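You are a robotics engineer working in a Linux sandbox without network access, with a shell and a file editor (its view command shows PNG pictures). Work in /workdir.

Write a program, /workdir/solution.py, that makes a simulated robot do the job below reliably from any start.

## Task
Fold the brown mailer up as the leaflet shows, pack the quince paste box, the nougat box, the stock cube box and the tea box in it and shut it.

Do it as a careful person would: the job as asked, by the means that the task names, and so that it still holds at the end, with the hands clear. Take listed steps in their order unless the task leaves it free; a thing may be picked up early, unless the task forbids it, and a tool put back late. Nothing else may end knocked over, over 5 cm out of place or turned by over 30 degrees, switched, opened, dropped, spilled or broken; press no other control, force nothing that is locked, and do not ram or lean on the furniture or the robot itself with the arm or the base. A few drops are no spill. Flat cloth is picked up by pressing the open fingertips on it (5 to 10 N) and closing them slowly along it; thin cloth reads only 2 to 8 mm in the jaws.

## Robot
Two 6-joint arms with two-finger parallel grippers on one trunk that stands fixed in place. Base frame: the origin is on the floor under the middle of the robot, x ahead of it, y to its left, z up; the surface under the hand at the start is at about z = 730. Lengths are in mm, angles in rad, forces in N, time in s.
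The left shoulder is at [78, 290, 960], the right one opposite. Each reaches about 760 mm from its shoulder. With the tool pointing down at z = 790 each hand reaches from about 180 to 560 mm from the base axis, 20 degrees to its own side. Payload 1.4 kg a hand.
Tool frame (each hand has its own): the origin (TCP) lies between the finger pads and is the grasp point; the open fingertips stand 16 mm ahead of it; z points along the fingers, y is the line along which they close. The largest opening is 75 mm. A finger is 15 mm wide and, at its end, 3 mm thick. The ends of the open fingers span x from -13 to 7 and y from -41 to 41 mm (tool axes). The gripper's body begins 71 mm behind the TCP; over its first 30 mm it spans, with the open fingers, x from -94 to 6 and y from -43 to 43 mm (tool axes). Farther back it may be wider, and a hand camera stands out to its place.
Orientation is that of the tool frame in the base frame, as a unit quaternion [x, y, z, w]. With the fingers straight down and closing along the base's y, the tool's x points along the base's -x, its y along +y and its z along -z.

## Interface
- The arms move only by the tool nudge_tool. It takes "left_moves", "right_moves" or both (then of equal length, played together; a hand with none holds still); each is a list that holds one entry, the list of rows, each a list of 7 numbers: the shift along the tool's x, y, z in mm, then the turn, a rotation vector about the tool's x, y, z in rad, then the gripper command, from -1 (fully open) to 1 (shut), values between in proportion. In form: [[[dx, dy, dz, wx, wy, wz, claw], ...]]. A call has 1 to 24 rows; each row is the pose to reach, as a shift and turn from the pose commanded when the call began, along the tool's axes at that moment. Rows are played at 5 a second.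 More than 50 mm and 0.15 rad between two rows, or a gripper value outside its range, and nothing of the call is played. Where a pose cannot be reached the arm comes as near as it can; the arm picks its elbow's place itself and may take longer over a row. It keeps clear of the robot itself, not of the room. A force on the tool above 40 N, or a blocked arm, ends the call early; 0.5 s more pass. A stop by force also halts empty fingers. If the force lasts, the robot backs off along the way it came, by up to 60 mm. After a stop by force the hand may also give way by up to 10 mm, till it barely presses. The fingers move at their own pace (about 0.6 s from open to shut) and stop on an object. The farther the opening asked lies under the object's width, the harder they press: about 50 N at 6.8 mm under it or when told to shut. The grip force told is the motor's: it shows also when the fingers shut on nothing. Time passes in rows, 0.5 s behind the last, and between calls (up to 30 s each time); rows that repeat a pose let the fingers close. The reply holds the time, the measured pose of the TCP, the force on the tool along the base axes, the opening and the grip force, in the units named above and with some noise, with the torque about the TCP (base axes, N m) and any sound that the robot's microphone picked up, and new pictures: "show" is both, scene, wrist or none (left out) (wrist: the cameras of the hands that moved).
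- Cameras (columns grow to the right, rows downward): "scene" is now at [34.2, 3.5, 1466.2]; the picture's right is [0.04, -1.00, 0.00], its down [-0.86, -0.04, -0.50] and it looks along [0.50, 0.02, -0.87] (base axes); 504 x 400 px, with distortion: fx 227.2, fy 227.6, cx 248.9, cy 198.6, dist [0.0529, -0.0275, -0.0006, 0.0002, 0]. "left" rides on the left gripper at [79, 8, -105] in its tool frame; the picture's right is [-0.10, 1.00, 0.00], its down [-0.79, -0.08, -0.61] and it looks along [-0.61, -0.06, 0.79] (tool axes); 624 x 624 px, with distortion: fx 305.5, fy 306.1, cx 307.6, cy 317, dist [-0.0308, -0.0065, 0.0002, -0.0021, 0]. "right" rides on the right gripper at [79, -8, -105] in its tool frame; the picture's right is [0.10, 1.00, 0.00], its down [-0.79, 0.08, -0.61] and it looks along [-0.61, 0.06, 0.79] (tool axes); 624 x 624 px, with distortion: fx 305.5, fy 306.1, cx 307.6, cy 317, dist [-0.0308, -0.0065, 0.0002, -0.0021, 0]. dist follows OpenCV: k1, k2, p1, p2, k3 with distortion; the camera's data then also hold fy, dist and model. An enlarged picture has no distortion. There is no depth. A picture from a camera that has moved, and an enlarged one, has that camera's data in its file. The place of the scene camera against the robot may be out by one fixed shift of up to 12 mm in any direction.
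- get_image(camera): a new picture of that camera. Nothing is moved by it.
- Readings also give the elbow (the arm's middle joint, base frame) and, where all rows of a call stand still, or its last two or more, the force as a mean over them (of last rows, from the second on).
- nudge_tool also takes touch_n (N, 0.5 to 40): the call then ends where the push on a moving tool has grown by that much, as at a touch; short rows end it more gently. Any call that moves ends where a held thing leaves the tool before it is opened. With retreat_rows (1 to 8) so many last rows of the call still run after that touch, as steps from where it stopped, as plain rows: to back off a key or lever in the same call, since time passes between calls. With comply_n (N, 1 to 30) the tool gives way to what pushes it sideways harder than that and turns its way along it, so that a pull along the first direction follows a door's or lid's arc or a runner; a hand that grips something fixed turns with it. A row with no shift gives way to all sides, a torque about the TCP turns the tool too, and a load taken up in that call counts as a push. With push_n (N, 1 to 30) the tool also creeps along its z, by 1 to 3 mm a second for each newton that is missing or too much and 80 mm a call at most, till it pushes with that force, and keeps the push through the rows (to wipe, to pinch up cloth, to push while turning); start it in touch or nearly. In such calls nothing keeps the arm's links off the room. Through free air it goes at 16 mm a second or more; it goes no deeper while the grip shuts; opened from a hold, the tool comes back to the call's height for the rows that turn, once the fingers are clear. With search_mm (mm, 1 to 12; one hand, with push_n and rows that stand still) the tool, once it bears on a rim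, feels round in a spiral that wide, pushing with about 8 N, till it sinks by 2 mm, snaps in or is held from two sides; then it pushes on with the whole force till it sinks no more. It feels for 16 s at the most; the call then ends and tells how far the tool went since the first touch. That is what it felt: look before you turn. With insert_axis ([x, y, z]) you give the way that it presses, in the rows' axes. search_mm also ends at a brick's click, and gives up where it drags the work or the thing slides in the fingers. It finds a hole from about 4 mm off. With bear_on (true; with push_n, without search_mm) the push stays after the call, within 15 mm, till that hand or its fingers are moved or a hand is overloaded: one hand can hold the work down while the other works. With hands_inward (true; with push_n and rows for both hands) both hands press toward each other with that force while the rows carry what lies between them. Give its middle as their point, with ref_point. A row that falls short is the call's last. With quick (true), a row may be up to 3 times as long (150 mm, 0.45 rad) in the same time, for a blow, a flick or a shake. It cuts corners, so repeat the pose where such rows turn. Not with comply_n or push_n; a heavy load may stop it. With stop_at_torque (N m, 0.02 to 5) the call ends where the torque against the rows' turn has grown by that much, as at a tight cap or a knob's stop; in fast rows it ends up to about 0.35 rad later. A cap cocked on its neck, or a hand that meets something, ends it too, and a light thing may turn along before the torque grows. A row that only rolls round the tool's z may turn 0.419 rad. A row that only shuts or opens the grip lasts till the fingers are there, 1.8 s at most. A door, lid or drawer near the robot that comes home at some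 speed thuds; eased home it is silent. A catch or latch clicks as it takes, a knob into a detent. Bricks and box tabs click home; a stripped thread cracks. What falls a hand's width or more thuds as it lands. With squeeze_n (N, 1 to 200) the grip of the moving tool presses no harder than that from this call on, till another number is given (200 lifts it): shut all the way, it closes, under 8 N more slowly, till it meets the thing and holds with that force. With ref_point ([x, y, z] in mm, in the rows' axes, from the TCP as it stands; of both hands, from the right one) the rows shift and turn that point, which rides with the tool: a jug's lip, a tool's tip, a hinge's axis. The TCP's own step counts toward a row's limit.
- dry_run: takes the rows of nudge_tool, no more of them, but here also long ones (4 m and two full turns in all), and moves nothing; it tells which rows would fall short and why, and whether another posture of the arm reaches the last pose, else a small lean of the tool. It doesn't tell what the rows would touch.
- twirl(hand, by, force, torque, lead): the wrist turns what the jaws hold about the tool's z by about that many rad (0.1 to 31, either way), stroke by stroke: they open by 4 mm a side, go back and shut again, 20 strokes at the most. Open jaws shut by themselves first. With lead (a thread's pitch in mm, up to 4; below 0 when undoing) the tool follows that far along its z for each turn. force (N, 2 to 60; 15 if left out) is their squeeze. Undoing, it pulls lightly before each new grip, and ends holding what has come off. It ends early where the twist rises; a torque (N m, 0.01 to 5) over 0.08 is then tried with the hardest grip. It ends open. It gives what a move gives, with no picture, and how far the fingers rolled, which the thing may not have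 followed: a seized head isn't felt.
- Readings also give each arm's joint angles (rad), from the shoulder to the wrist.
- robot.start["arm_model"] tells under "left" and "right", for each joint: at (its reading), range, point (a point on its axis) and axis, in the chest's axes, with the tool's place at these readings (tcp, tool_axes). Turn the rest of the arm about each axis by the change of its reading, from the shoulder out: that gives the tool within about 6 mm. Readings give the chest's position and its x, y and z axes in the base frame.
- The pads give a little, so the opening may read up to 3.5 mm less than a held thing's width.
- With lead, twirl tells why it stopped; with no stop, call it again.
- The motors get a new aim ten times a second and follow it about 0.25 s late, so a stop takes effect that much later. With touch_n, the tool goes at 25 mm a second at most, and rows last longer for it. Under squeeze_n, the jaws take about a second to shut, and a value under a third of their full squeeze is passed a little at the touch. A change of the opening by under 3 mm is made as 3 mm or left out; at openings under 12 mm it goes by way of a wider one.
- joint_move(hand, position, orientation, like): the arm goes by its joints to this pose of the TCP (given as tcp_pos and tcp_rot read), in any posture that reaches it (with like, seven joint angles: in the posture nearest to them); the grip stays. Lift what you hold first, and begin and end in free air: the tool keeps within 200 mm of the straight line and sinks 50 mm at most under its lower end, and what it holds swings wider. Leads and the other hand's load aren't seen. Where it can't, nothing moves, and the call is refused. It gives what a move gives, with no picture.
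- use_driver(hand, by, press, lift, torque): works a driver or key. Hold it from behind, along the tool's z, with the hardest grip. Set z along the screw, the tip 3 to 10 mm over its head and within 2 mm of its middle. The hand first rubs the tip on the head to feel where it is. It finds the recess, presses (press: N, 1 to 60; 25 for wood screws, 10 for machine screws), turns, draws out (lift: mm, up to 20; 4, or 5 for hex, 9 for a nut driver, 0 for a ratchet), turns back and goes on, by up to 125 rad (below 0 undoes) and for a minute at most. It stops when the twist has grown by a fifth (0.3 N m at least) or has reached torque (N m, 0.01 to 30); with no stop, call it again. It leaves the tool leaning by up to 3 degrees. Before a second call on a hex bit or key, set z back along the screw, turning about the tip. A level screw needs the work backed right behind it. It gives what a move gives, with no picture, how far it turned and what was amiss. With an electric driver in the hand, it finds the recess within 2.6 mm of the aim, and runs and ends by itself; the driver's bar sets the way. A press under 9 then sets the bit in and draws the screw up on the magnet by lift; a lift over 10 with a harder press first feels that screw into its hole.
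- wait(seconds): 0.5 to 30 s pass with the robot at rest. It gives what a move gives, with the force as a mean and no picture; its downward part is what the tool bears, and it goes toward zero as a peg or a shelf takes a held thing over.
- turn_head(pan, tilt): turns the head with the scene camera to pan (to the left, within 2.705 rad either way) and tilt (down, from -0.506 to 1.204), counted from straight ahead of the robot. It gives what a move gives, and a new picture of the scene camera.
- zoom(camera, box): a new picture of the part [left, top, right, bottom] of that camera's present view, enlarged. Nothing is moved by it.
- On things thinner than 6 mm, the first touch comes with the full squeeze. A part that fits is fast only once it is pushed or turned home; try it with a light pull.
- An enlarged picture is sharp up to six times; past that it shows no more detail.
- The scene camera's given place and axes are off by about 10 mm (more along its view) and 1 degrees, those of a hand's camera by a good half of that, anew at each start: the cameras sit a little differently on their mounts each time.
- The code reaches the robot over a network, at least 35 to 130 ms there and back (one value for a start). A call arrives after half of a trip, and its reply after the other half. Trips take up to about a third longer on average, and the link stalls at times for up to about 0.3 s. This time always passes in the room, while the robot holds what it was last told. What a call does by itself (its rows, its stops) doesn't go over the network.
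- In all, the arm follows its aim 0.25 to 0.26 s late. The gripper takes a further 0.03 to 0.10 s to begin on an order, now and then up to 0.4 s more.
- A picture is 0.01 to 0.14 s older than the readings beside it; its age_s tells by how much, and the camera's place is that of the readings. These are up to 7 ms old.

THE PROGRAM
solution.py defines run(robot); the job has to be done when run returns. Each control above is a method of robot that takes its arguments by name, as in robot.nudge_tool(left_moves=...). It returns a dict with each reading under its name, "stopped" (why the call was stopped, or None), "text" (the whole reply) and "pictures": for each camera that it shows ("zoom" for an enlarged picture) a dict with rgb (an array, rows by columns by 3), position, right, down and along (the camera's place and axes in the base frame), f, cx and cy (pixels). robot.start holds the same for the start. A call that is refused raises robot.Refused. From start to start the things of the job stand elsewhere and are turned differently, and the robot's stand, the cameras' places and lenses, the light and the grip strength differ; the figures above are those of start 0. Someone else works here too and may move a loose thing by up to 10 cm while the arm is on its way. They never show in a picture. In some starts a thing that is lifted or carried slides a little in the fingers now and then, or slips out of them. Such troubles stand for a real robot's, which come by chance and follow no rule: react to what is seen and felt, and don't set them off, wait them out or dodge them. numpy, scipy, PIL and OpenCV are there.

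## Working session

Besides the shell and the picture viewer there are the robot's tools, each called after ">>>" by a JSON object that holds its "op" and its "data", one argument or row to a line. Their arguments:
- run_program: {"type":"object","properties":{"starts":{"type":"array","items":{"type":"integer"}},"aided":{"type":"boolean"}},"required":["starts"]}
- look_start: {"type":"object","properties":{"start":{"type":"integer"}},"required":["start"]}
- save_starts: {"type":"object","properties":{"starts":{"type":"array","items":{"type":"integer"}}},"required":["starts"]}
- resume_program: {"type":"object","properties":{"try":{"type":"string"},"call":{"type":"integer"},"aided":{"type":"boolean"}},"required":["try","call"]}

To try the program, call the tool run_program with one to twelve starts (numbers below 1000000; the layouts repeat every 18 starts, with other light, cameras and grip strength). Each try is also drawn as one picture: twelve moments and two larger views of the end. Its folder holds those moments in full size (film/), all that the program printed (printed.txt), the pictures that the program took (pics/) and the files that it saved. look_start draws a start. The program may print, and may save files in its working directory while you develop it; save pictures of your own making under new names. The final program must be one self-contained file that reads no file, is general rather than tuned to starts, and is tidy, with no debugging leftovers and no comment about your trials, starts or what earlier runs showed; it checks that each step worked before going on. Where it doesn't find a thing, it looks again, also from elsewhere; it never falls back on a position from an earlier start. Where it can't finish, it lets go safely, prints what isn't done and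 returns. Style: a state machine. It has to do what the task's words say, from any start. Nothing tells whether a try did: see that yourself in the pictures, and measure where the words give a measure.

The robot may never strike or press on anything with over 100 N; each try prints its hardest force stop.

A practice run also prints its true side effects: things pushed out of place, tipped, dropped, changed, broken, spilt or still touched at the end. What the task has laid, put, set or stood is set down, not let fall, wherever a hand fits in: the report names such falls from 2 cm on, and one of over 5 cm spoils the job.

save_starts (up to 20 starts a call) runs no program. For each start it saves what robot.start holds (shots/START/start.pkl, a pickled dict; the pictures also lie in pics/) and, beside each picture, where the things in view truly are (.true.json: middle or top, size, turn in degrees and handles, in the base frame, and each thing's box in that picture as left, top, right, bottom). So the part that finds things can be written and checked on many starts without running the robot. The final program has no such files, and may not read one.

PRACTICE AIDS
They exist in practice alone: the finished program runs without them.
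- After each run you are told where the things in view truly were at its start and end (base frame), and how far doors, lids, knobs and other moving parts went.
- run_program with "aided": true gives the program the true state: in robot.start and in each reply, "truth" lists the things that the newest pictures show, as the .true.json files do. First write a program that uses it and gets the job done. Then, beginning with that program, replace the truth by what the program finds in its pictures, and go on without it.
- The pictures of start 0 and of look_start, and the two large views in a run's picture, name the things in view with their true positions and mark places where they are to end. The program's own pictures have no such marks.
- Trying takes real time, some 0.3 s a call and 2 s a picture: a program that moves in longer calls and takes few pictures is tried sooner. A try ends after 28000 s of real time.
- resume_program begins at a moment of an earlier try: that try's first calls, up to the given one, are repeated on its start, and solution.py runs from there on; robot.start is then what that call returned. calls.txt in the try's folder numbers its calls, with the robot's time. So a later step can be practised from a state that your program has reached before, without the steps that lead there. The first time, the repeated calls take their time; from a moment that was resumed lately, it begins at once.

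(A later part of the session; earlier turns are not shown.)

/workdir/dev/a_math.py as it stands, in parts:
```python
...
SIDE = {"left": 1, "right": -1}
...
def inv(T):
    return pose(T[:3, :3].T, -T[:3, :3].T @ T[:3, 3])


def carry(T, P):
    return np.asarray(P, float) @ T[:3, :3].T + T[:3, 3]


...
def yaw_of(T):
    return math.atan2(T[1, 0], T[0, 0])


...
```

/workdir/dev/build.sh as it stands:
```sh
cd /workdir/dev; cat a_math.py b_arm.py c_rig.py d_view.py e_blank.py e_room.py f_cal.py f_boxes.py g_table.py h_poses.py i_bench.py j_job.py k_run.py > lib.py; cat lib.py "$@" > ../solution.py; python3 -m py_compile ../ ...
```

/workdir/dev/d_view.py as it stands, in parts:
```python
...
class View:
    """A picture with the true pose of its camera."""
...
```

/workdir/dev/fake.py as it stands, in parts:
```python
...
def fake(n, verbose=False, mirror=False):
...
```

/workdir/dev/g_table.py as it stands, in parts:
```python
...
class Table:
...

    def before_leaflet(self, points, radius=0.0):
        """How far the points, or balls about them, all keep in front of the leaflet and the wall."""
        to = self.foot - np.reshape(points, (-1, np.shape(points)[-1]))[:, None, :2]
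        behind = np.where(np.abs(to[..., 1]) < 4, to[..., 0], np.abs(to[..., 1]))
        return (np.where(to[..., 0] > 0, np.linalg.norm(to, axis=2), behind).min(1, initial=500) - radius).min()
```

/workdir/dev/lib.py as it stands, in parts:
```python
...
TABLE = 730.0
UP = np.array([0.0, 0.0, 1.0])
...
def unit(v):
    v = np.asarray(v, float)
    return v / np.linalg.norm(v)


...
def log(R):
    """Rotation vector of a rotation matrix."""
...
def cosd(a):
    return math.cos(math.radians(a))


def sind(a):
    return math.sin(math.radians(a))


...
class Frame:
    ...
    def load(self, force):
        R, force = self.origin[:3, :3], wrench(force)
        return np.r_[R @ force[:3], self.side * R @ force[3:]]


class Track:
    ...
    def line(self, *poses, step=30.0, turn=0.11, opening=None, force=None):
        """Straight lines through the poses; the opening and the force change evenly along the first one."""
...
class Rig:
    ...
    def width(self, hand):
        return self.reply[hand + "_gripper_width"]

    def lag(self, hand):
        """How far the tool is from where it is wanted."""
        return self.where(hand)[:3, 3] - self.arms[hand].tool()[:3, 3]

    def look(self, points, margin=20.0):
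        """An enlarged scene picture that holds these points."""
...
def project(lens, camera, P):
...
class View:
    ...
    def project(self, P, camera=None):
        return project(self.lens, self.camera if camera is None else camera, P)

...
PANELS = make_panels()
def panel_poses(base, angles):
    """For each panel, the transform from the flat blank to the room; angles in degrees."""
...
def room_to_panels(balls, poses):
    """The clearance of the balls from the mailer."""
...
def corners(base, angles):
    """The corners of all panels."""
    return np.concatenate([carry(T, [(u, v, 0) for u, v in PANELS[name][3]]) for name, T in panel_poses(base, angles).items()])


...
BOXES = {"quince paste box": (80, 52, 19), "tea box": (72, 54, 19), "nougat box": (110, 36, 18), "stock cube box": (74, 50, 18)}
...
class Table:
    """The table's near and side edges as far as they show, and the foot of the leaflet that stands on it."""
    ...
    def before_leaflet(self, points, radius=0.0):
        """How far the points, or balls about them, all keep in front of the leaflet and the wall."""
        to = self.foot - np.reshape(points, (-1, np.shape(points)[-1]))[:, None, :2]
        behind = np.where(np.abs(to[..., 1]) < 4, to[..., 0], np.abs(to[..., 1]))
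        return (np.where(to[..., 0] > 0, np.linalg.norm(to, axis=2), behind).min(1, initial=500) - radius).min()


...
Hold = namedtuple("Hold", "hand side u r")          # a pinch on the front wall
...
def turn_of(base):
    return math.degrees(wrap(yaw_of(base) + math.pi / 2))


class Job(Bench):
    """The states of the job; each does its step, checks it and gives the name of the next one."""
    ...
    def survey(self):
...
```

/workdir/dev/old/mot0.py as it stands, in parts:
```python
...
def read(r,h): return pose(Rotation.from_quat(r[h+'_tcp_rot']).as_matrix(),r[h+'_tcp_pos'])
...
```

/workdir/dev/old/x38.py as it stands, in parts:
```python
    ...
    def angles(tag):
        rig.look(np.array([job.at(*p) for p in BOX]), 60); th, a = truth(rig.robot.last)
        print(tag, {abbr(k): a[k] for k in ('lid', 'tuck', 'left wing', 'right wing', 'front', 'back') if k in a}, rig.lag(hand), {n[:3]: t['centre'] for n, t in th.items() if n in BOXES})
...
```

```bash
cd /workdir/dev; cat fake.py z_dev.py v1.py; ls ../shots ../runs | head -120
```

```text
"""Offline kinematic check of the whole job with a robot that follows perfectly."""
import sys, pickle, json, glob, time
import lib
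from lib import *
np.set_printoptions(precision=0, suppress=True, linewidth=190)
class FakeRobot:
    def __init__(s, start): s.start = start
    def wait(s, **k): pass
def fake(n, verbose=False, mirror=False):
    start = pickle.load(open(f'/workdir/shots/{n}/start.pkl', 'rb'))
    tj = json.load(open(glob.glob(f'/workdir/shots/{n}/pics/*scene.true.json')[0])); things = tj if isinstance(tj, list) else tj.get('things', tj.get('truth'))
    th = {t['name']: t for t in things}
    for f in glob.glob(f'/workdir/shots/{n}/pics/*.true.json'):
        tj = json.load(open(f))
        for t in (tj if isinstance(tj, list) else tj.get('things', tj.get('truth'))): th.setdefault(t['name'], t)
    job = Job(FakeRobot(start)); rig = job.rig; log = {}; cur = ['']
    def play(*tracks, **k):
        tracks = [t for t in tracks if t.rows]
        for i in range(max(len(t.rows) for t in tracks)):
            for t in tracks: t.arm.q, t.arm.opening, t.arm.force = t.rows[min(i, len(t.rows) - 1)]
            B = {h: a.balls(a.q, a.opening) for h, a in rig.arms.items()}; L = log.setdefault(cur[0], dict(body=999, arms=999, leaf=999, mail=999, up=999, rows=0)); L['rows'] += 1
            L['body'] = min(L['body'], *[body_room(b) for b in B.values()]); L['arms'] = min(L['arms'], room_between(*B.values()))
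            if job.table:
                L['leaf'] = min(L['leaf'], *[job.table.before_leaflet(b, b[:, 3]) for b in B.values()])
                if cur[0].startswith('pack'): L['up'] = min(L['up'], *[room_to_panels(b[12:], panel_poses(job.base, job.angles)) for b in B.values()])
        if job.table: L['mail'] = min(L['mail'], job.table.before_leaflet(corners(job.base, job.angles)))
        rig.clicks += 2
    rig.play = play; rig.where = lambda h: rig.arms[h].tool(); rig.look = lambda *a: None; rig.hand_view = lambda h: type('V', (), {})()
    rig.width = lambda h: 2.3 if rig.arms[h].opening < 1 else rig.arms[h].opening + (6 if rig.arms[h].opening > 20 else 1.2)
    m = th['brown mailer']; base = flat_pose(*m['centre'][:2], math.radians(m['yaw']), TABLE + HALF)
    lib.spot_blank = lambda v: (base, 1); lib.settle_eye = lambda v, b: (rig.eye, b, 1); lib.calibrate = lambda a, v: (len(v), 0); lib.box_shown = lambda *a: 1
    lf = th['leaflet']; t = Table.__new__(Table); t.turn = np.eye(2)
    t.foot = carry(flat_pose(*lf['centre'][:2], math.radians(lf['yaw']), 0), [(u, -FOOT, 0) for u in np.arange(-195, 196, 4)])[:, :2]
    t.near = max(215, np.median(t.foot[:, 0]) - 475); t.left, t.right = 536, -500
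    lib.Table = lambda v: t
    truth = {k: flat_pose(*th[k]['centre'][:2], math.radians(th[k]['yaw']), TABLE + BOXES[k][2] / 2) for k in BOXES}
    job.find_box = lambda name: job.boxes.setdefault(name, truth[name]); lib.fit_box = lambda v, name, near: job.boxes.get(name)
    def locate(*a):
        if cur[0].startswith('place') and abs(math.degrees(wrap(yaw_of(job.base) - yaw_of(job.site)))) < 7.2: job.base = job.base @ MIDDLE @ flat_pose(0, 0, wrap(yaw_of(job.site) - yaw_of(job.base)), 0) @ inv(MIDDLE)
        return 0
    job.locate = locate; job.still_shows = lambda *a: False
    state = 'survey'; seen = {}; t0 = time.time(); err = ''
    while state != 'done':
        seen[state] = seen.get(state, 0) + 1; cur[0] = f'{state}{seen[state]}'
        if seen[state] > 7: err = 'LOOP ' + state; break
        try: state = getattr(job, state)()
        except Trouble as e:
            import traceback; err = f'{cur[0]}: {e} @' + ','.join(str(f.lineno) for f in traceback.extract_tb(e.__traceback__)[1:-1]); break
    bad = [f"{k}:" + ' '.join(f'{a}={v[a]:.0f}' for a, lim in (('body', 21), ('arms', 25), ('leaf', 10), ('mail', 15), ('up', 3)) if v[a] < lim or verbose) for k, v in log.items()]
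    print(n, 'm', job.side, 'near %.0f foot %.0f site %.0f' % (t.near, t.foot[:, 0].min(), job.site[0, 3]), {k: v for k, v in seen.items() if k in ('clear', 'place')}, 'rows', sum(v['rows'] for v in log.values()), '%.0fs' % (time.time() - t0), err, '|', '; '.join(b for b in bad if not b.endswith(':')), flush=True)
FOOT = 25
if __name__ == '__main__':
    for n in sys.argv[1:]: fake(int(n))

# ================================================================ development harness
import pickle, time, os
from PIL import Image
np.set_printoptions(precision=1, suppress=True, linewidth=190)
SHORT = {'front wall':'front','back wall':'back','lid':'lid','tuck flap':'tuck'}
for _h in SIDE:
    SHORT.update({_h+' outer wall':_h+' outer',_h+' wall top':_h+' top',_h+' inner wall':_h+' inner',_h+' lid wing':_h+' wing',_h+' front ear':_h+' front ear',_h+' back ear':_h+' back ear'})
def abbr(n): return n.replace('left ','L').replace('right ','R').replace('front ear','fe').replace('back ear','be')
class Counted:
    def __init__(s, robot, n=0):
        s.r = robot; s.n = n; s.start = robot.start; s.Refused = robot.Refused; s.ang = {}; s.truth = {}; s.last = robot.start
    def __getattr__(s, name):
        f = getattr(s.r, name)
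        def g(**k):
            s.n += 1
            r = f(**k)
            if r.get('truth') and r.get('pictures'): s.last = r
            ex = [l for l in r['text'].split('\n') if not l.startswith(('left_','right_','time','chest','head','left joints','right joints')) and l.strip() and name!='dry_run']
            if ex and name not in ('zoom','get_image'): print('   <%d>'%s.n, ' | '.join(ex)[:300])
            return r
        return g
def truth(reply):
    th = {t['name']: t for t in reply.get('truth', [])}
    return th, {SHORT[n[13:]]: t['now'] for n, t in th.items() if 'now' in t}
def say(rig, tag=''):
    th, ang = truth(rig.robot.last); m = th.get('brown mailer', {})
    print(f'[{rig.robot.n}] {tag}', m.get('centre'), m.get('yaw'), m.get('tilt'), ' '.join(f'{abbr(n)}={a:.0f}' for n, a in sorted(ang.items()) if abs(a) > 1.2 and not any(k in n for k in HIDE)))
def sketch(view, im, base=None, ang={}, col=(0,255,255)):
    for n, T in panel_poses(base, ang).items():
        P = np.array(PANELS[n][3], float); P = np.c_[P, np.zeros(len(P))]
        cv2.polylines(im, [np.round(view.project(carry(T, P)) * 8).astype('i4')], True, col, 1, cv2.LINE_AA, 3)
SHOTS = []; HIDE = []
def keep(im, tag):
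    im = (255 * (im / 255.) ** .75).astype('u1'); cv2.putText(im, tag, (4, 16), 0, .55, (255, 255, 0), 2); SHOTS.append(cv2.resize(im, (int(400*im.shape[1]/im.shape[0]),400), interpolation=cv2.INTER_AREA))
def snap(rig, tag, P, margin=120):
    v = rig.look(np.array(P, float), margin); keep(v.rgb, f'{rig.robot.n} {tag}'); say(rig, tag); return v
def wsnap(rig, hand, tag):
    r = rig.robot.get_image(camera=hand); keep(r['pictures'][hand]['rgb'][60:460,60:564], f'{rig.robot.n} {tag} {hand}'); say(rig, tag)
def sheets(per=12, cols=4):
    for k in range(0, len(SHOTS), per):
        S = [cv2.resize(s, (440, 350), interpolation=cv2.INTER_AREA) for s in SHOTS[k:k + per]]; S += [S[0] * 0] * (-len(S) % cols)
        Image.fromarray(np.vstack([np.hstack(S[i:i + cols]) for i in range(0, len(S), cols)])).save(f'sheet{k // per}.png')
def checkpoint(job, name):
    r = job.rig.robot; job.rig.robot = None; rep = job.rig.reply
    job.rig.reply = {k: v for k, v in rep.items() if k != 'pictures'}
    def plain(o): return dict(o.__dict__)
    st = dict(job=dict(plain(job), rig=None), rig=dict(plain(job.rig), arms=None), arms={h: plain(a) for h, a in job.rig.arms.items()}, n=r.n)
    pickle.dump(st, open(f'ck_{name}.pkl', 'wb')); job.rig.robot = r; job.rig.reply = rep; print(f'CHECKPOINT {name} call {r.n}')
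def restore(cls, robot, path):
    st = pickle.load(open(path, 'rb'))
    def mk(c, d): o = c.__new__(c); o.__dict__.update(d); return o
    job = mk(cls, st['job']); job.rig = mk(Rig, st['rig']); job.rig.arms = {h: mk(Arm, d) for h, d in st['arms'].items()}
    for a in job.rig.arms.values():
        a.force = wrench(a.__dict__.get('force', np.zeros(3))); a.__dict__.setdefault('sent', a.q); a.__dict__.setdefault('trim', np.zeros(6))
    job.rig.robot = Counted(robot, st['n']); return job
def wzoom(rig, hand, tag, P, half=60):
    arm = rig.arms[hand]; lens = {k: v for k, v in dict(f=305.5, cx=307.6, cy=317).items()}
    c = project(lens, rig.where(hand) @ arm.lens, np.array(P, float))
    r = rig.robot.zoom(camera=hand, box=[int(c[0] - half), int(c[1] - half * .8), int(c[0] + half), int(c[1] + half * .8)])
    keep(r['pictures']['zoom']['rgb'], f'{rig.robot.n} {tag}')
def tell(job, hand, tag, pic=1, P=((0, 200, 20), (0, -100, 20), (0, 60, 200)), point=(0, 0, 16), margin=60):
    rig = job.rig; B = job.base[:3, :3]
    p = carry(inv(job.base) @ rig.where(hand), point) + [0, 0, HALF]
    print(tag, 'tip', p.round(), 'lag', (rig.lag(hand) @ B).round(), 'F', (np.array(rig.reply[hand + '_contact_force']) @ B).round(), end=' ')
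    v = rig.look(np.array([job.at(*p) for p in P]), margin); say(rig)
    if pic: keep(v.rgb, f'{rig.robot.n} {tag}')
    return v
def sync(job, tag, loose=('back', 'lid'), pic=1):
    rig = job.rig; poses = panel_poses(job.base, job.angles)
    view = rig.look(edge_points(poses), 10); t0 = time.time()
    b, a, share = fit_mailer(view, job.base, job.angles, loose)
    print(tag, 'fit', b[:2, 3], '%.1f' % math.degrees(yaw_of(b)), 'moved', (inv(job.base) @ b)[:2, 3], {abbr(k): round(a[k]) for k in loose}, 'share %.2f' % share, end=' '); say(rig)
    job.base = b; job.angles = a
    if pic:
        im = view.rgb.copy(); sketch(view, im, b, a)
        for p in find_rim(view, view.camera, panel_poses(b, a), 3)[0][1]: cv2.circle(im, tuple(p.round().astype(int).tolist()), 1, (255, 0, 0), -1)
        keep(im, f'{rig.robot.n} {tag}')
from lib import *
import pickle, glob, time
from PIL import Image
S = []
for f in sorted(glob.glob('/workdir/runs/072_*/survey.pkl')):
    d = pickle.load(open(f, 'rb')); rgb, lens = d['wide']
    v = View(dict(lens, rgb=rgb), d['eye'], d['balls']); t0 = time.time()
    t = Table(v); im = rgb.copy()
    P = np.array([(900, t.left), (t.near, t.left), (t.near, t.right), (900, t.right)]) @ t.turn.T; cv2.polylines(im, [v.project(np.c_[P, np.full(len(P), TABLE)]).round().astype('i4')], False, (255, 255, 0), 1)
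    for p in t.foot: cv2.circle(im, tuple(v.project(np.r_[p, TABLE]).round().astype(int).tolist()), 1, (255, 0, 0), -1)
    print(f[-18:-11], t.near, t.left, t.right, round(math.degrees(yaw_of(t.turn)),1), 'leaflet', t.foot[:,0].min().round(), t.before_leaflet([500, 0]).round(), time.time() - t0)
    S.append(im[:300])
Image.fromarray(cv2.resize(np.vstack([np.hstack(S[i:i+3]) for i in (0, 3, 6)]), None, fx=.8, fy=.8, interpolation=cv2.INTER_AREA)).save('/tmp/m.png'); print(S[0].shape)
../runs:
002_start1
003_start15
004_start15
005_start10
005_start11
005_start14
006_start11
007_start12
008_start11
009_start11
010_start11
011_start11
012_start11
013_start11
014_start11
015_start11
016_start11
017_start11
018_start11
019_start11
020_start11
021_start11
022_start11
023_start11
024_start11
025_start11
026_start11
027_start11
028_start11
029_start11
030_start11
031_start11
032_start11
033_start11
034_start11
035_start11
036_start11
037_start11
038_start11
039_start11
040_start11
041_start11
042_start11
043_start11
044_start11
045_start11
046_start11
047_start11
048_start11
049_start11
050_start11
051_start11
052_start11
053_start11
054_start11
055_start11
056_start11
057_start11
058_start11
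059_start11
060_start11
061_start11
062_start11
063_start11
064_start11
065_start11
066_start11
067_start11
068_start11
069_start11
070_start11
071_start11
072_start18
072_start19
072_start20
072_start21
072_start22
072_start23
072_start24
072_start25
072_start26

../shots:
0
1
10
11
12
13
14
15
16
17
2
3
4
5
6
7
8
9
```

```bash
cd /workdir/dev; OMP_NUM_THREADS=1 python3 v1.py; python3 - <<'E'
import json,glob
for n in (0,1):
    for f in sorted(glob.glob(f'/workdir/shots/{n}/pics/*.true.json')):
        tj=json.load(open(f)); th=tj if isinstance(tj,list) else tj.get('things',tj.get('truth'))
        print(f,[t['name'] for t in th][:30])
E
tail -30 ../runs/072_start18/printed.txt; ls ../runs/072_start18
```

```text
start18 280.0 644.0 -540.0 0.0 leaflet 768.0 268.0 0.28705286979675293
start19 215.0 596.0 -588.0 0.5 leaflet 634.0 155.0 0.3022887706756592
start20 276.0 592.0 -592.0 0.5 leaflet 734.0 260.0 0.289722204208374
start21 215.0 660.0 -484.0 -1.0 leaflet 643.0 145.0 0.15962600708007812
start22 264.0 576.0 -608.0 0.5 leaflet 735.0 242.0 0.306668758392334
start23 280.0 640.0 -544.0 0.0 leaflet 696.0 245.0 0.15904855728149414
start24 215.0 536.0 -648.0 1.0 leaflet 640.0 142.0 0.28932976722717285
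start25 215.0 612.0 -576.0 -2.5 leaflet 650.0 152.0 0.2824671268463135
start26 215.0 552.0 -628.0 -2.0 leaflet 612.0 167.0 0.29043149948120117
(300, 504, 3)
/workdir/shots/0/pics/000_left.true.json ['brown mailer', 'quince paste box', 'brown mailer inside', 'nougat box', 'stock cube box', 'tea box', 'brown mailer right inner wall', 'brown mailer right wall top', 'brown mailer right outer wall', 'brown mailer right front ear', 'brown mailer front wall', 'brown mailer right back ear', 'brown mailer left front ear', 'brown mailer right lid wing', 'brown mailer left outer wall', 'brown mailer back wall']
/workdir/shots/0/pics/000_right.true.json ['brown mailer', 'quince paste box', 'brown mailer inside', 'nougat box', 'stock cube box', 'tea box', 'brown mailer right inner wall', 'brown mailer right wall top', 'brown mailer right outer wall', 'brown mailer right front ear', 'brown mailer front wall', 'brown mailer right back ear', 'brown mailer left front ear', 'brown mailer right lid wing', 'brown mailer left outer wall', 'brown mailer back wall']
/workdir/shots/0/pics/000_scene.true.json ['brown mailer', 'quince paste box', 'brown mailer inside', 'nougat box', 'stock cube box', 'tea box', 'brown mailer right inner wall', 'brown mailer right wall top', 'brown mailer right outer wall', 'brown mailer right front ear', 'brown mailer front wall', 'brown mailer right back ear', 'brown mailer left front ear', 'brown mailer right lid wing', 'brown mailer left outer wall', 'brown mailer back wall']
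/workdir/shots/1/pics/000_left.true.json ['brown mailer', 'quince paste box', 'brown mailer inside', 'nougat box', 'stock cube box', 'tea box', 'brown mailer left outer wall', 'brown mailer left back ear', 'brown mailer left wall top', 'brown mailer left inner wall', 'brown mailer back wall', 'brown mailer left front ear', 'brown mailer left lid wing', 'brown mailer front wall', 'brown mailer lid', 'brown mailer right front ear']
/workdir/shots/1/pics/000_right.true.json ['brown mailer', 'quince paste box', 'brown mailer inside', 'nougat box', 'stock cube box', 'tea box', 'brown mailer left outer wall', 'brown mailer left back ear', 'brown mailer left wall top', 'brown mailer left inner wall', 'brown mailer back wall', 'brown mailer left front ear', 'brown mailer left lid wing', 'brown mailer front wall', 'brown mailer lid', 'brown mailer right front ear']
/workdir/shots/1/pics/000_scene.true.json ['brown mailer', 'quince paste box', 'brown mailer inside', 'nougat box', 'stock cube box', 'tea box', 'brown mailer left outer wall', 'brown mailer left back ear', 'brown mailer left wall top', 'brown mailer left inner wall', 'brown mailer back wall', 'brown mailer left front ear', 'brown mailer left lid wing', 'brown mailer front wall', 'brown mailer lid', 'brown mailer right front ear']
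blank [425.5  85.  731.4] -113.9 0.95 1.00 true [421.0, 82.0, 731.0] -114.0
calls.txt
film
film.png
pics
printed.txt
solution.py
survey.pkl
```

View /tmp/m.png

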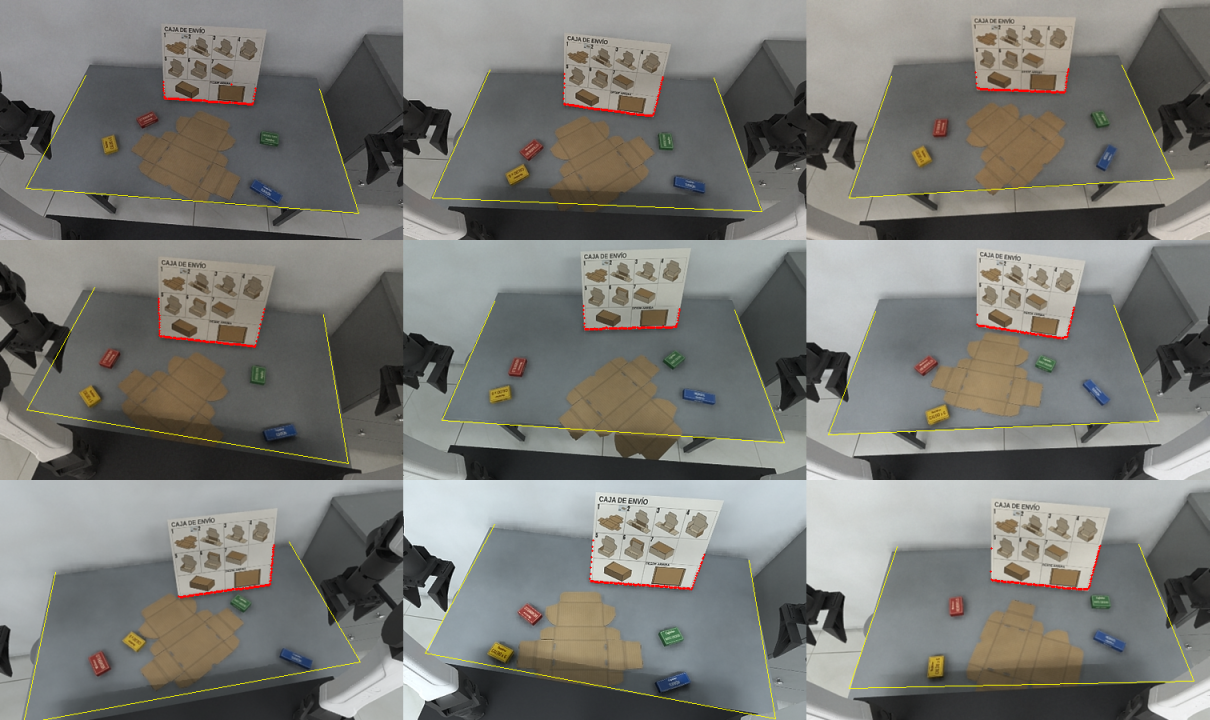

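```bash
cd /workdir/dev; python3 - <<'E'
s=open('fake.py').read()
a=s.index("    lf = th['leaflet']"); b=s.index("    lib.Table = lambda v: t")
s=s[:a]+'''    if n < 9:
        d = pickle.load(open(f'/workdir/runs/072_start{n + 18}/survey.pkl', 'rb')); t = RealTable(View(dict(d['wide'][1], rgb=d['wide'][0]), d['eye'], d['balls']))
    else:
        t = RealTable(View(start['pictures']['scene'], rig.eye)); t.near = max(215, np.median(t.foot[:, 0]) - 475); t.left, t.right = min(t.left, 600), max(t.right, -560)
'''+s[b:]
s=s.replace("FOOT = 25","RealTable = lib.Table")
open('fake.py','w').write(s)
E
(OMP_NUM_THREADS=1 timeout 550 python3 fake.py 0 1 2 3 4 5 6 7 8 > /tmp/f0.txt 2>&1 &); OMP_NUM_THREADS=1 timeout 550 python3 fake.py 9 10 11 12 13 14 15 16 17 > /tmp/f1.txt 2>&1; sleep 5; cat /tmp/f0.txt /tmp/f1.txt
```

```text
0 m 1 near 280 foot 768 site 410 {'clear': 5, 'place': 2} rows 2419 17s  | roll_side1:arms=22; roll_side2:arms=21; pack4:up=-21
1 m -1 near 215 foot 634 site 385 {'clear': 5, 'place': 2} rows 2446 17s  | ears1:leaf=-6; roll_side1:arms=22; roll_side2:arms=21; pack4:up=-22
2 m -1 near 276 foot 734 site 410 {'clear': 5, 'place': 2} rows 2377 17s  | roll_side1:arms=22; roll_side2:arms=21; pack4:up=-21
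9 m 1 near 235 foot 694 site 410 {'clear': 4} rows 479 3s clear4: no way is found to put the stock cube box aside @ | 
10 m 1 near 215 foot 435 site 410 {'clear': 3} rows 396 2s clear3: no way is found to put the tea box or the nougat box aside @ | 
11 m -1 near 215 foot 439 site 410 {'clear': 2} rows 354 3s clear2: no way is found to put the quince paste box or the nougat box or the stock cube box aside @ | 
12 m -1 near 284 foot 749 site 410 {'clear': 4, 'place': 2} rows 2358 16s  | roll_side1:arms=22; roll_side2:arms=21; pack4:up=-21
13 m 1 near 215 foot 445 site 410 {'clear': 4} rows 457 4s clear4: no way is found to put the stock cube box aside @ | clear1:leaf=6
14 m -1 near 276 foot 321 site 410 {'clear': 3} rows 447 4s clear3: no way is found to put the tea box or the nougat box aside @ | calibrate1:leaf=-56; calibrate2:leaf=-56; clear1:leaf=-56; clear2:leaf=-56
15 m 1 near 297 foot 764 site 410 {'clear': 4, 'place': 2} rows 2382 19s  | roll_side1:arms=22; roll_side2:arms=21; pack4:up=-21
16 m 1 near 215 foot 531 site 410 {'clear': 4} rows 493 4s clear4: no way is found to put the stock cube box aside @ | 
17 m -1 near 215 foot 580 site 370 {'clear': 3} rows 422 2s clear3: no way is found to put the quince paste box or the stock cube box aside @ | calibrate1:mail=-5; calibrate2:mail=-5; clear1:mail=-5; clear2:mail=-5
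```

```bash
sleep 60; cat /tmp/f0.txt; ps aux | grep fake | head
```

```text
0 m 1 near 280 foot 768 site 410 {'clear': 5, 'place': 2} rows 2419 17s  | roll_side1:arms=22; roll_side2:arms=21; pack4:up=-21
1 m -1 near 215 foot 634 site 385 {'clear': 5, 'place': 2} rows 2446 17s  | ears1:leaf=-6; roll_side1:arms=22; roll_side2:arms=21; pack4:up=-22
2 m -1 near 276 foot 734 site 410 {'clear': 5, 'place': 2} rows 2377 17s  | roll_side1:arms=22; roll_side2:arms=21; pack4:up=-21
3 m 1 near 215 foot 643 site 390 {'clear': 3, 'place': 2} rows 2317 16s  | ears1:leaf=-2; roll_side1:arms=22; roll_side2:arms=21; pack4:up=-21
4 m 1 near 264 foot 735 site 410 {'clear': 5, 'place': 2} rows 2428 16s  | roll_side1:arms=22; roll_side2:arms=21; pack4:up=-21
5 m 1 near 280 foot 696 site 410 {'clear': 5, 'place': 2} rows 2427 16s  | roll_side1:arms=22; roll_side2:arms=21; pack4:up=-21
6 m -1 near 215 foot 640 site 390 {'clear': 5, 'place': 2} rows 2417 16s  | calibrate1:mail=5; calibrate2:mail=5; clear1:mail=5; clear2:leaf=9 mail=5; clear3:mail=5; clear4:mail=5; place1:mail=5; ears1:leaf=-12; roll_side1:arms=22; roll_side2:arms=21; pack4:up=-21
agent     6833  0.0  0.0   7696  3112 ?        S    09:20   0:00 timeout 550 python3 fake.py 0 1 2 3 4 5 6 7 8
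agent     6856  0.0  0.0   4320  2692 ?        S    09:22   0:00 grep fake
```

```bash
cd /workdir/dev; sleep 20; tail -2 /tmp/f0.txt; python3 - <<'E'
s=open('fake.py').read()
s=s.replace("""        if job.table: L['mail']""","""                if verbose:
                    for h, b in B.items():
                        if cur[0].startswith('pack'):
                            for name, T in panel_poses(job.base, job.angles).items():
                                r = [room_to_panels(b[k:k+1], {name: T}) for k in range(12, len(b))] if room_to_panels(b[12:], {name: T}) < 3 else [9]
                                if min(r) < 3: print(cur[0], i, h, name, 12 + np.argmin(r), round(min(r)), carry(inv(job.base), b[12 + np.argmin(r), :3]))
                        if job.table.before_leaflet(b, b[:, 3]) < 5:
                            k = np.argmin([job.table.before_leaflet(x[None], x[3]) for x in b]); print(cur[0], i, h, 'leaf', k, b[k])
        if job.table: L['mail']""")
s=s.replace("if v[a] < lim or verbose","if v[a] < lim").replace("for n in sys.argv[1:]: fake(int(n))","for n in sys.argv[1:]: fake(int(n.strip('v')), 'v' in n)")
open('fake.py','w').write(s)
E
OMP_NUM_THREADS=1 python3 fake.py 6v | awk 'NR%2==1' | head -50
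```

```text
7 m -1 near 215 foot 650 site 405 {'clear': 5, 'place': 2} rows 2436 16s  | roll_side1:arms=22; roll_side2:arms=21; pack4:up=-21
8 m 1 near 215 foot 612 site 410 {'clear': 5, 'place': 2} rows 2434 16s  | roll_side1:arms=22; ears2:leaf=-19; roll_side2:arms=21; pack4:up=-21
ears1 9 right leaf 30 [ 604. -349.  965.   38.]
ears1 0 right leaf 30 [ 615. -314.  934.   38.]
ears1 2 right leaf 30 [ 615. -293.  918.   38.]
ears1 4 right leaf 30 [ 615. -272.  903.   38.]
pack4 0 right lid 12 -6 [ 68.  46. 137.]
pack4 0 right right wing 25 -6 [118.  65. 146.]
pack4 1 right tuck 30 -19 [ 47.  65. 238.]
pack4 2 right tuck 30 -15 [ 49.  56. 241.]
pack4 3 right tuck 30 -8 [ 50.  46. 244.]
6 m -1 near 215 foot 640 site 390 {'clear': 5, 'place': 2} rows 2417 18s  | calibrate1:mail=5; calibrate2:mail=5; clear1:mail=5; clear2:leaf=9 mail=5; clear3:mail=5; clear4:mail=5; place1:mail=5; ears1:leaf=-12; roll_side1:arms=22; roll_side2:arms=21; pack4:up=-21
```

```bash
cd /workdir; grep -rhi "leaflet" runs/*/printed.txt | head -3; grep -rhi "leaflet" start0/pics/*.json | head -c 600; cd dev; python3 - <<'E'
from lib import *
import pickle
from PIL import Image
for n in (18,24):
    d = pickle.load(open(f'/workdir/runs/072_start{n}/survey.pkl', 'rb')); rgb, lens = d['wide']
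    v = View(dict(lens, rgb=rgb), d['eye'], d['balls']); t=Table(v)
    g=np.log(v.grey+10)
    foot=t.foot[t.foot[:,0]<t.foot[:,0].min()+60]
    k=np.polyfit(foot[10:-10,1],foot[10:-10,0],1); print(n,k,foot[:,1].min(),foot[:,1].max())
    im=cv2.resize(rgb,None,fx=3,fy=3,interpolation=cv2.INTER_CUBIC)
    ys=foot[:,1].min(),foot[:,1].max()
    for lean,c in ((0,(255,0,0)),(15,(0,255,0)),(25,(0,0,255))):
        nrm=unit([1,-k[0],0])
        for y in ys:
            a=np.array([np.polyval(k,y),y,TABLE]); b=a+350*(UP*cosd(lean)+nrm*sind(lean))
            cv2.line(im,*[tuple(((v.project(p)+.5)*3).round().astype(int).tolist()) for p in (a,b)],c,1)
    Image.fromarray(im[:480,500:1150]).save(f'/tmp/l{n}.png')
Image.fromarray(np.hstack([np.array(Image.open(f'/tmp/l{n}.png')) for n in (18,24)])).save('/tmp/m.png')
E
```

```text
18 [1.18374352e-02 7.70335014e+02] -212.0 228.0
24 [-2.44872994e-03  6.42246263e+02] -459.85104685921647 -16.756385718768374
```

View /tmp/m.png

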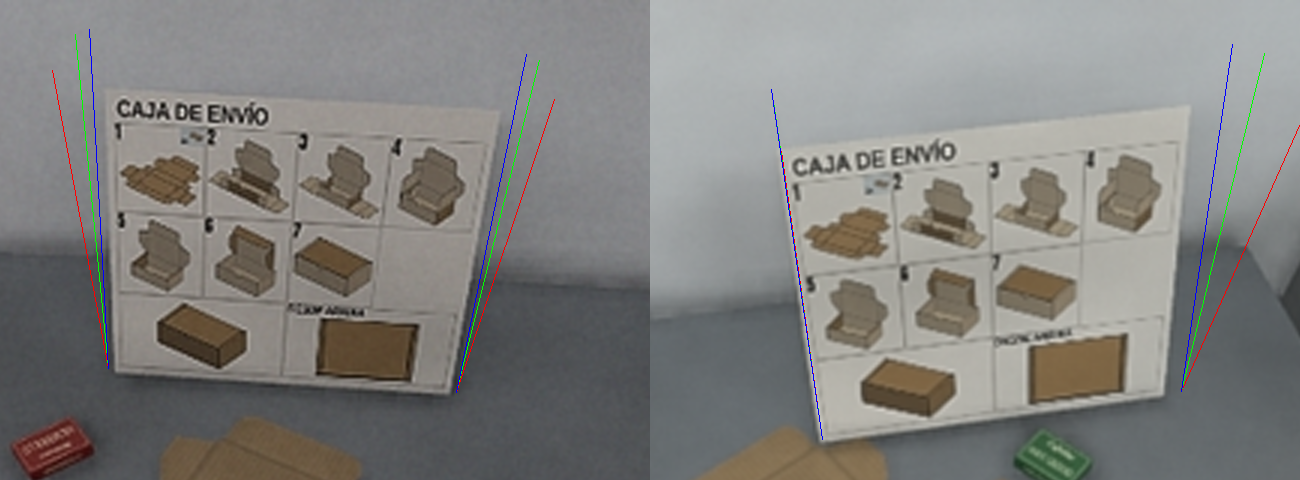

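```bash
cd /workdir/dev; python3 - <<'E'
s=open('g_table.py').read()
a=s.index("    def before_leaflet")
s=s[:a]+'''    def before_leaflet(self, points, radius=0.0):
        """How far the points, or balls about them, all keep in front of the leaflet, which leans back."""
        points = np.reshape(points, (-1, np.shape(points)[-1]))
        lean = 0.3 * (points[:, 2] - TABLE).clip(0, 250)
        to = self.foot - (points[:, :2] - lean[:, None] * (1, 0))[:, None]
        behind = np.where(np.abs(to[..., 1]) < 4, to[..., 0], np.abs(to[..., 1]))
        return (np.where(to[..., 0] > 0, np.linalg.norm(to, axis=2), behind).min(1, initial=500) - radius).min()
'''
open('g_table.py','w').write(s)
E
cat > z_dev.py <<'E'


# ================================================================ development harness
import pickle, time, os, traceback
from PIL import Image
np.set_printoptions(precision=1, suppress=True, linewidth=190)
SHORT = {'front wall':'front','back wall':'back','lid':'lid','tuck flap':'tuck'}
for _h in SIDE:
    SHORT.update({_h+' outer wall':_h+' outer',_h+' wall top':_h+' top',_h+' inner wall':_h+' inner',_h+' lid wing':_h+' wing',_h+' front ear':_h+' front ear',_h+' back ear':_h+' back ear'})
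def abbr(n): return n.replace('left ','L').replace('right ','R').replace('front ear','fe').replace('back ear','be')
LOG = open('log.txt', 'w')
def note(*a): print(*a, file=LOG, flush=True)
class Counted:
    def __init__(s, robot, n=0):
        s.r = robot; s.n = n; s.start = robot.start; s.Refused = robot.Refused; s.last = robot.start; s.time = 0; s.pics = []
    def __getattr__(s, name):
        f = getattr(s.r, name)
        def g(**k):
            s.n += 1
            r = f(**k); s.time = r.get('time', s.time)
            if r.get('truth') and r.get('pictures'): s.last = r
            ex = [l for l in r['text'].split('\n') if not l.startswith(('left_','right_','time','chest','head','left joints','right joints')) and l.strip() and name!='dry_run']
            if ex and name not in ('zoom','get_image'): note('   <%d>'%s.n, ' | '.join(ex)[:300])
            return r
        return g
def truth(reply):
    th = {t['name']: t for t in reply.get('truth', [])}
    return th, {SHORT[n[13:]]: t['now'] for n, t in th.items() if 'now' in t and n[13:] in SHORT}
def say(rig, tag=''):
    th, ang = truth(rig.robot.last); m = th.get('brown mailer', {})
    note(f'[{rig.robot.n}] {tag}', m.get('centre'), m.get('yaw'), m.get('tilt'), ' '.join(f'{abbr(n)}={a:.0f}' for n, a in sorted(ang.items()) if abs(a) > 1.2))
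def sketch(view, im, base=None, ang={}, col=(0,255,255)):
    for n, T in panel_poses(base, ang).items():
        P = np.array(PANELS[n][3], float); P = np.c_[P, np.zeros(len(P))]
        cv2.polylines(im, [np.round(view.project(carry(T, P)) * 8).astype('i4')], True, col, 1, cv2.LINE_AA, 3)
def keep(rig, im, tag):
    im = (255 * (im / 255.) ** .75).astype('u1'); im = cv2.resize(im, (int(400*im.shape[1]/im.shape[0]),400), interpolation=cv2.INTER_AREA)
    cv2.putText(im, f'{rig.robot.n} {tag}', (4, 16), 0, .55, (255, 255, 0), 2); Image.fromarray(im).save(f'k{rig.robot.n:04d}_{tag.split()[0]}.jpg', quality=90)
def checkpoint(job, state):
    r = job.rig.robot; job.rig.robot = None; rep = job.rig.reply
    job.rig.reply = {k: v for k, v in rep.items() if k != 'pictures'}
    st = dict(job=dict(job.__dict__, rig=None, table=job.table and job.table.__dict__, hold=job.hold and tuple(job.hold)), rig=dict(job.rig.__dict__, arms=None), arms={h: dict(a.__dict__) for h, a in job.rig.arms.items()}, n=r.n, state=state)
    pickle.dump(st, open(f'ck{r.n:04d}_{state}.pkl', 'wb')); job.rig.robot = r; job.rig.reply = rep
def restore(robot, path):
    st = pickle.load(open(path, 'rb'))
    def mk(c, d): o = c.__new__(c); o.__dict__.update(d); return o
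    job = Job.__new__(Job); job.rig = mk(Rig, st['rig']); job.rig.arms = {h: mk(Arm, d) for h, d in st['arms'].items()}
    rig = job.rig; job.__dict__.update(st['job']); job.rig = rig
    job.table = job.table and mk(Table, job.table); job.hold = job.hold and Hold(*job.hold)
    job.rig.robot = Counted(robot, st['n']); return job, st['state']
STATE = ['']
def wrap_method(cls, name, after):
    f = getattr(cls, name)
    def g(self, *a, **k):
        r = f(self, *a, **k); after(self, r, *a, **k); return r
    setattr(cls, name, g)
def after_look(rig, v, *a): rig.robot.view = v
wrap_method(Rig, 'look', after_look)
def after_locate(job, d, *loose):
    v = job.rig.robot.view; im = v.rgb.copy(); sketch(v, im, job.base, job.angles); keep(job.rig, im, STATE[0] + ' locate')
    say(job.rig, f'  locate {job.base[:2, 3]} turn {turn_of(job.base):.1f} d={d:.1f} share={SHARE[0]:.2f} ' + ' '.join(f'{k}={job.angles[k]:.0f}' for k in loose) + ' | true')
wrap_method(Bench, 'locate', after_locate)
SHARE = [0]; _fit_mailer = fit_mailer
def fit_mailer(*a, **k):
    r = _fit_mailer(*a, **k); SHARE[0] = r[2]; return r
_fit_box = fit_box
def fit_box(view, name, near):
    r = _fit_box(view, name, near); t = truth(RIG[0].robot.last)[0].get(name, {})
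    note(f'[{RIG[0].robot.n}]   fit_box', name, None if r is None else (r[:3, 3], round(math.degrees(yaw_of(r)), 1)), '| true', t.get('centre'), t.get('yaw'), t.get('tilt'))
    if 'dist' in view.lens or r is None:
        im = view.rgb.copy()
        if r is not None:
            L, W, H = BOXES[name]; cv2.polylines(im, [view.project(carry(r, [(a*L/2, b*W/2, H/2) for a, b in ((1,1),(1,-1),(-1,-1),(-1,1))])).round().astype('i4')], True, (0,255,255), 1)
        keep(RIG[0], im, STATE[0] + ' box')
    return r
_calibrate = calibrate
def calibrate(arm, views):
    r = _calibrate(arm, views); note('   calibrate', arm.hand, len(views), r); return r
def after_play(rig, reply, *tracks, **k):
    note(f'[{rig.robot.n}]   play', ' '.join(f"{t.arm.hand[0]}:{len(t.rows)} w={rig.width(t.arm.hand):.1f} lag={rig.lag(t.arm.hand).round()} F={np.array(reply[t.arm.hand + '_contact_force']).round()}" for t in tracks if t.rows), 'line', traceback.extract_stack()[-3].name)
    if STATE[0] in WATCH:
        job = JOB[0]; v = rig.look(corners(job.base, job.angles), 40); keep(rig, v.rgb, STATE[0] + ' watch'); say(rig, '  watch')
wrap_method(Rig, 'play', after_play)
RIG = [None]; JOB = [None]; RESUME = None; STOP = None; WATCH = ()
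def enter(job, state):
    STATE[0] = state; checkpoint(job, state); note(f'== {state} call {job.rig.robot.n} t={job.rig.robot.time:.0f} cpu={time.process_time():.0f}')
    if state == STOP: raise KeyboardInterrupt
for _s in STATES:
    def _mk(_s=_s, f=getattr(Job, _s)):
        def g(self):
            enter(self, _s)
            try: return f(self)
            except Exception as e:
                where = ','.join(f'{fr.name}:{fr.lineno}' for fr in traceback.extract_tb(e.__traceback__)[1:] if fr.name != 'g')
                note('!!', _s, repr(e), where); print('!!', self.rig.robot.n, _s, str(e)[:110], where[-60:])
                if self.base is not None:
                    v = self.rig.look(corners(self.base, self.angles), 80); keep(self.rig, v.rgb, _s + ' FAIL'); say(self.rig, 'FAIL')
                raise
        return g
    setattr(Job, _s, _mk())
def run(robot):
    if RESUME: job, state = restore(robot, RESUME)
    else: job, state = Job(Counted(robot)), 'survey'
    RIG[0], JOB[0] = job.rig, job
    try: work(job, state)
    except KeyboardInterrupt: pass
    v = job.rig.look(corners(job.base, job.angles), 60); keep(job.rig, v.rgb, 'end'); say(job.rig, 'END'); note('time', job.rig.robot.time)
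E
cat > k_run.py <<'E'


STATES = ("survey", "calibrate", "clear", "place", "lift", "walls", "prop", "ears", "raise_side", "roll_side", "pack",
          "wings", "tuck", "crease", "shut")


def work(job, state):
    visits = 0
    while state != "done" and visits < 60:
        visits += 1
        try:
            state = getattr(job, state)()
        except Trouble as trouble:
            print(f"Not done: {state}: {trouble}")
            return


def run(robot):
    work(Job(robot), "survey")
E
cat > sheet.py <<'E'
"""sheet.py RUN [from [to]] : contact sheet of the kept pictures."""
import sys, glob, cv2, numpy as np
from PIL import Image
d = glob.glob(f'/workdir/runs/{sys.argv[1]}*')[0]; lo = int(sys.argv[2]) if len(sys.argv) > 2 else 0; hi = int(sys.argv[3]) if len(sys.argv) > 3 else 9999
F = [f for f in sorted(glob.glob(d + '/k*.jpg')) if lo <= int(f.split('/')[-1][1:5]) <= hi][-12:]
cols = 4 if len(F) > 6 else 3 if len(F) > 2 else len(F); w = 380 if cols == 4 else 480
S = [cv2.resize(np.array(Image.open(f)), (w, int(w * .8)), interpolation=cv2.INTER_AREA) for f in F]; S += [S[0] * 0] * (-len(S) % cols)
Image.fromarray(np.vstack([np.hstack(S[i:i + cols]) for i in range(0, len(S), cols)])).save('/tmp/m.png'); print(len(F))
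E
sh build.sh z_dev.py
```

```text
(no output)
```

>>> {"op": "run_program", "data": {
  "starts": [11],
  "aided": true
}}

```text
start 11: the program ran to its end; ended at 93 s after 46 calls; force stops 0; side effects: none; picture: runs/073_start11/film.png
truly, at the start (base frame, mm): brown mailer middle [392.0, 9.0, 731.0], turned -80.0 degrees; quince paste box middle [584.0, 423.0, 739.0], turned 153.0 degrees; brown mailer inside top [396.0, 10.0, 733.0], turned -80.0 degrees; nougat box middle [426.0, -305.0, 739.0], turned -129.0 degrees; stock cube box middle [591.0, 259.0, 739.0], turned -99.0 degrees; tea box middle [580.0, -180.0, 739.0], turned -139.0 degrees; brown mailer left inner wall middle [360.0, 197.0, 731.0], turned to 0.0 degrees (shut 90.0, open 0.0); brown mailer left wall top middle [365.0, 166.0, 731.0], turned to 0.0 degrees (shut 90.0, open 0.0); brown mailer left outer wall middle [370.0, 135.0, 731.0], turned to -0.0 degrees (shut 90.0, open 0.0); brown mailer left front ear middle [289.0, 113.0, 731.0], turned to -0.0 degrees (shut 90.0, open 0.0); brown mailer left back ear middle [454.0, 142.0, 731.0], turned to 0.0 degrees (shut 90.0, open 0.0); brown mailer right front ear middle [330.0, -123.0, 731.0], turned to -0.0 degrees (shut 90.0, open 0.0); brown mailer front wall middle [309.0, -5.0, 731.0], turned to 0.0 degrees (shut 90.0, open 0.0); brown mailer right outer wall middle [414.0, -116.0, 731.0], turned to -0.0 degrees (shut 90.0, open 0.0); brown mailer left lid wing middle [541.0, 145.0, 731.0], turned to 0.0 degrees (shut 90.0, open 0.0); brown mailer right wall top middle [419.0, -147.0, 731.0], turned to 0.0 degrees (shut 90.0, open 0.0)
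truly, at the end (base frame, mm): brown mailer middle [392.0, 9.0, 731.0], turned -80.0 degrees; quince paste box middle [584.0, 423.0, 739.0], turned 153.0 degrees; brown mailer inside top [396.0, 10.0, 733.0], turned -80.0 degrees; nougat box middle [426.0, -305.0, 739.0], turned -129.0 degrees; stock cube box middle [591.0, 259.0, 739.0], turned -99.0 degrees; tea box middle [580.0, -180.0, 739.0], turned -139.0 degrees; brown mailer left inner wall middle [360.0, 197.0, 731.0], turned to 0.0 degrees (shut 90.0, open 0.0); brown mailer left wall top middle [365.0, 166.0, 731.0], turned to 0.0 degrees (shut 90.0, open 0.0); brown mailer right inner wall middle [425.0, -178.0, 731.0], turned to 0.0 degrees (shut 90.0, open 0.0); brown mailer right wall top middle [419.0, -147.0, 731.0], turned to 0.0 degrees (shut 90.0, open 0.0); brown mailer right front ear middle [330.0, -123.0, 731.0], turned to -0.0 degrees (shut 90.0, open 0.0); brown mailer left outer wall middle [370.0, 135.0, 731.0], turned to -0.0 degrees (shut 90.0, open 0.0); brown mailer left front ear middle [289.0, 113.0, 731.0], turned to -0.0 degrees (shut 90.0, open 0.0); brown mailer left back ear middle [454.0, 142.0, 731.0], turned to 0.0 degrees (shut 90.0, open 0.0); brown mailer right outer wall middle [414.0, -116.0, 731.0], turned to -0.0 degrees (shut 90.0, open 0.0)
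truly, parts that move: brown mailer left inner wall turns from 90 (shut) to 0 (open) degrees: 0 at the start, 0 to 0 on the way, 0 at the end; brown mailer left wall top turns from 90 (shut) to 0 (open) degrees: 0 at the start, 0 to 0 on the way, 0 at the end; brown mailer left outer wall turns from 90 (shut) to 0 (open) degrees: -0 at the start, -0 to -0 on the way, -0 at the end; brown mailer left front ear turns from 90 (shut) to 0 (open) degrees: -0 at the start, -0 to -0 on the way, -0 at the end; brown mailer left back ear turns from 90 (shut) to 0 (open) degrees: 0 at the start, 0 to 0 on the way, 0 at the end; brown mailer right front ear turns from 90 (shut) to 0 (open) degrees: -0 at the start, -0 to -0 on the way, -0 at the end; brown mailer front wall turns from 90 (shut) to 0 (open) degrees: 0 at the start, 0 to 0 on the way, 0 at the end; brown mailer right outer wall turns from 90 (shut) to 0 (open) degrees: -0 at the start, -0 to -0 on the way, -0 at the end
!! 44 clear the quince paste box is not where it was seen clear:1451,pick:1315
Not done: clear: the quince paste box is not where it was seen
```

```bash
cd /workdir/dev; cat ../runs/073_start11/log.txt | cut -c1-220; python3 sheet.py 073 25
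```

```text
== survey call 0 t=0 cpu=0
[1]   play l:10 w=75.0 lag=[-3. -0. -2.] F=[2. 0. 1.] r:14 w=75.0 lag=[-3. -3. -1.] F=[ 2. -1.  1.] line survey
== calibrate call 4 t=3 cpu=1
[5]   play l:14 w=75.0 lag=[-1.  1. -2.] F=[-2.  2. -0.] line calibrate
[6]   play l:15 w=75.0 lag=[-0.  1.  0.] F=[ 0. -0.  0.] line calibrate
[7]   play l:17 w=75.0 lag=[-1.  1. -2.] F=[-0.  1.  1.] line calibrate
[8]   play l:24 w=75.0 lag=[-1.  3. -0.] F=[ 1. -1. -1.] line calibrate
[10]   play l:25 w=75.0 lag=[0. 1. 1.] F=[-3.  1. -0.] line calibrate
[11]   play l:9 w=75.0 lag=[-1.  1.  0.] F=[ 2. -2. -1.] line calibrate
[12]   play l:15 w=75.0 lag=[-0.  1.  2.] F=[-2.  2.  0.] line calibrate
[13]   play l:15 w=75.0 lag=[-1. -2. -2.] F=[ 2.  2. -0.] line park
[14]   locate [399.5  10.7] turn 9.4 d=0.1 share=0.96  | true [392.0, 9.0, 731.0] -80.0 0 
   calibrate left 7 (7, np.float64(0.7242218034012565))
== calibrate call 14 t=37 cpu=3
[15]   play r:16 w=75.0 lag=[ 1.  1. -4.] F=[-1. -1.  0.] line calibrate
[16]   play r:15 w=75.0 lag=[-0. -0. -2.] F=[0. 1. 1.] line calibrate
[17]   play r:17 w=75.0 lag=[-2. -1. -1.] F=[-1. -0.  0.] line calibrate
[18]   play r:23 w=75.0 lag=[-1. -2.  0.] F=[ 1.  1. -1.] line calibrate
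[20]   play r:25 w=75.0 lag=[-1.  0. -0.] F=[-2. -1. -0.] line calibrate
[21]   play r:9 w=75.0 lag=[ 0. -0. -1.] F=[ 0.  2. -0.] line calibrate
[22]   play r:15 w=75.0 lag=[ 0. -1.  2.] F=[-1. -1.  1.] line calibrate
[23]   play r:17 w=75.0 lag=[ 0.  1. -0.] F=[ 3. -2.  2.] line park
[24]   locate [399.5  10.7] turn 9.4 d=0.1 share=0.96  | true [392.0, 9.0, 731.0] -80.0 0 
   calibrate right 7 (7, np.float64(0.7112213571397757))
== clear call 24 t=72 cpu=5
[26]   fit_box quince paste box (array([594.9, 421.7, 739.5]), 153.0) | true [584.0, 423.0, 739.0] 153.0 0
[28]   fit_box tea box (array([ 586.1, -180.2,  739.5]), 41.0) | true [580.0, -180.0, 739.0] -139.0 0
[30]   fit_box nougat box (array([ 431.4, -303.2,  739. ]), 50.0) | true [426.0, -305.0, 739.0] -129.0 0
[32]   fit_box stock cube box (array([599.9, 258.3, 739. ]), 80.5) | true [591.0, 259.0, 739.0] -99.0 0
[33]   play l:12 w=75.0 lag=[-1.  1.  2.] F=[-7. -1.  0.] line pick
[33]   fit_box quince paste box None | true [584.0, 423.0, 739.0] 153.0 0
[34]   play l:10 w=75.0 lag=[-1. -0. -0.] F=[3. 1. 0.] line park
[36]   fit_box quince paste box (array([595. , 421.7, 739.5]), 153.0) | true [584.0, 423.0, 739.0] 153.0 0
[37]   play l:12 w=75.0 lag=[3. 0. 3.] F=[-4. -1. -0.] line pick
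[37]   fit_box quince paste box None | true [584.0, 423.0, 739.0] 153.0 0
[38]   play l:10 w=75.0 lag=[-2. -2.  0.] F=[3. 2. 1.] line park
[40]   fit_box quince paste box (array([594.8, 421.6, 739.5]), 153.5) | true [584.0, 423.0, 739.0] 153.0 0
[41]   play l:12 w=75.0 lag=[ 5. -1.  1.] F=[2. 0. 0.] line pick
[41]   fit_box quince paste box None | true [584.0, 423.0, 739.0] 153.0 0
[42]   play l:10 w=75.0 lag=[0. 0. 3.] F=[2. 1. 2.] line park
[44]   fit_box quince paste box (array([595.3, 422.3, 739.5]), 153.0) | true [584.0, 423.0, 739.0] 153.0 0
!! clear Trouble('the quince paste box is not where it was seen') clear:1451,pick:1315
[45] FAIL [392.0, 9.0, 731.0] -80.0 0 
[46] END [392.0, 9.0, 731.0] -80.0 0 
time 92.1
5
```

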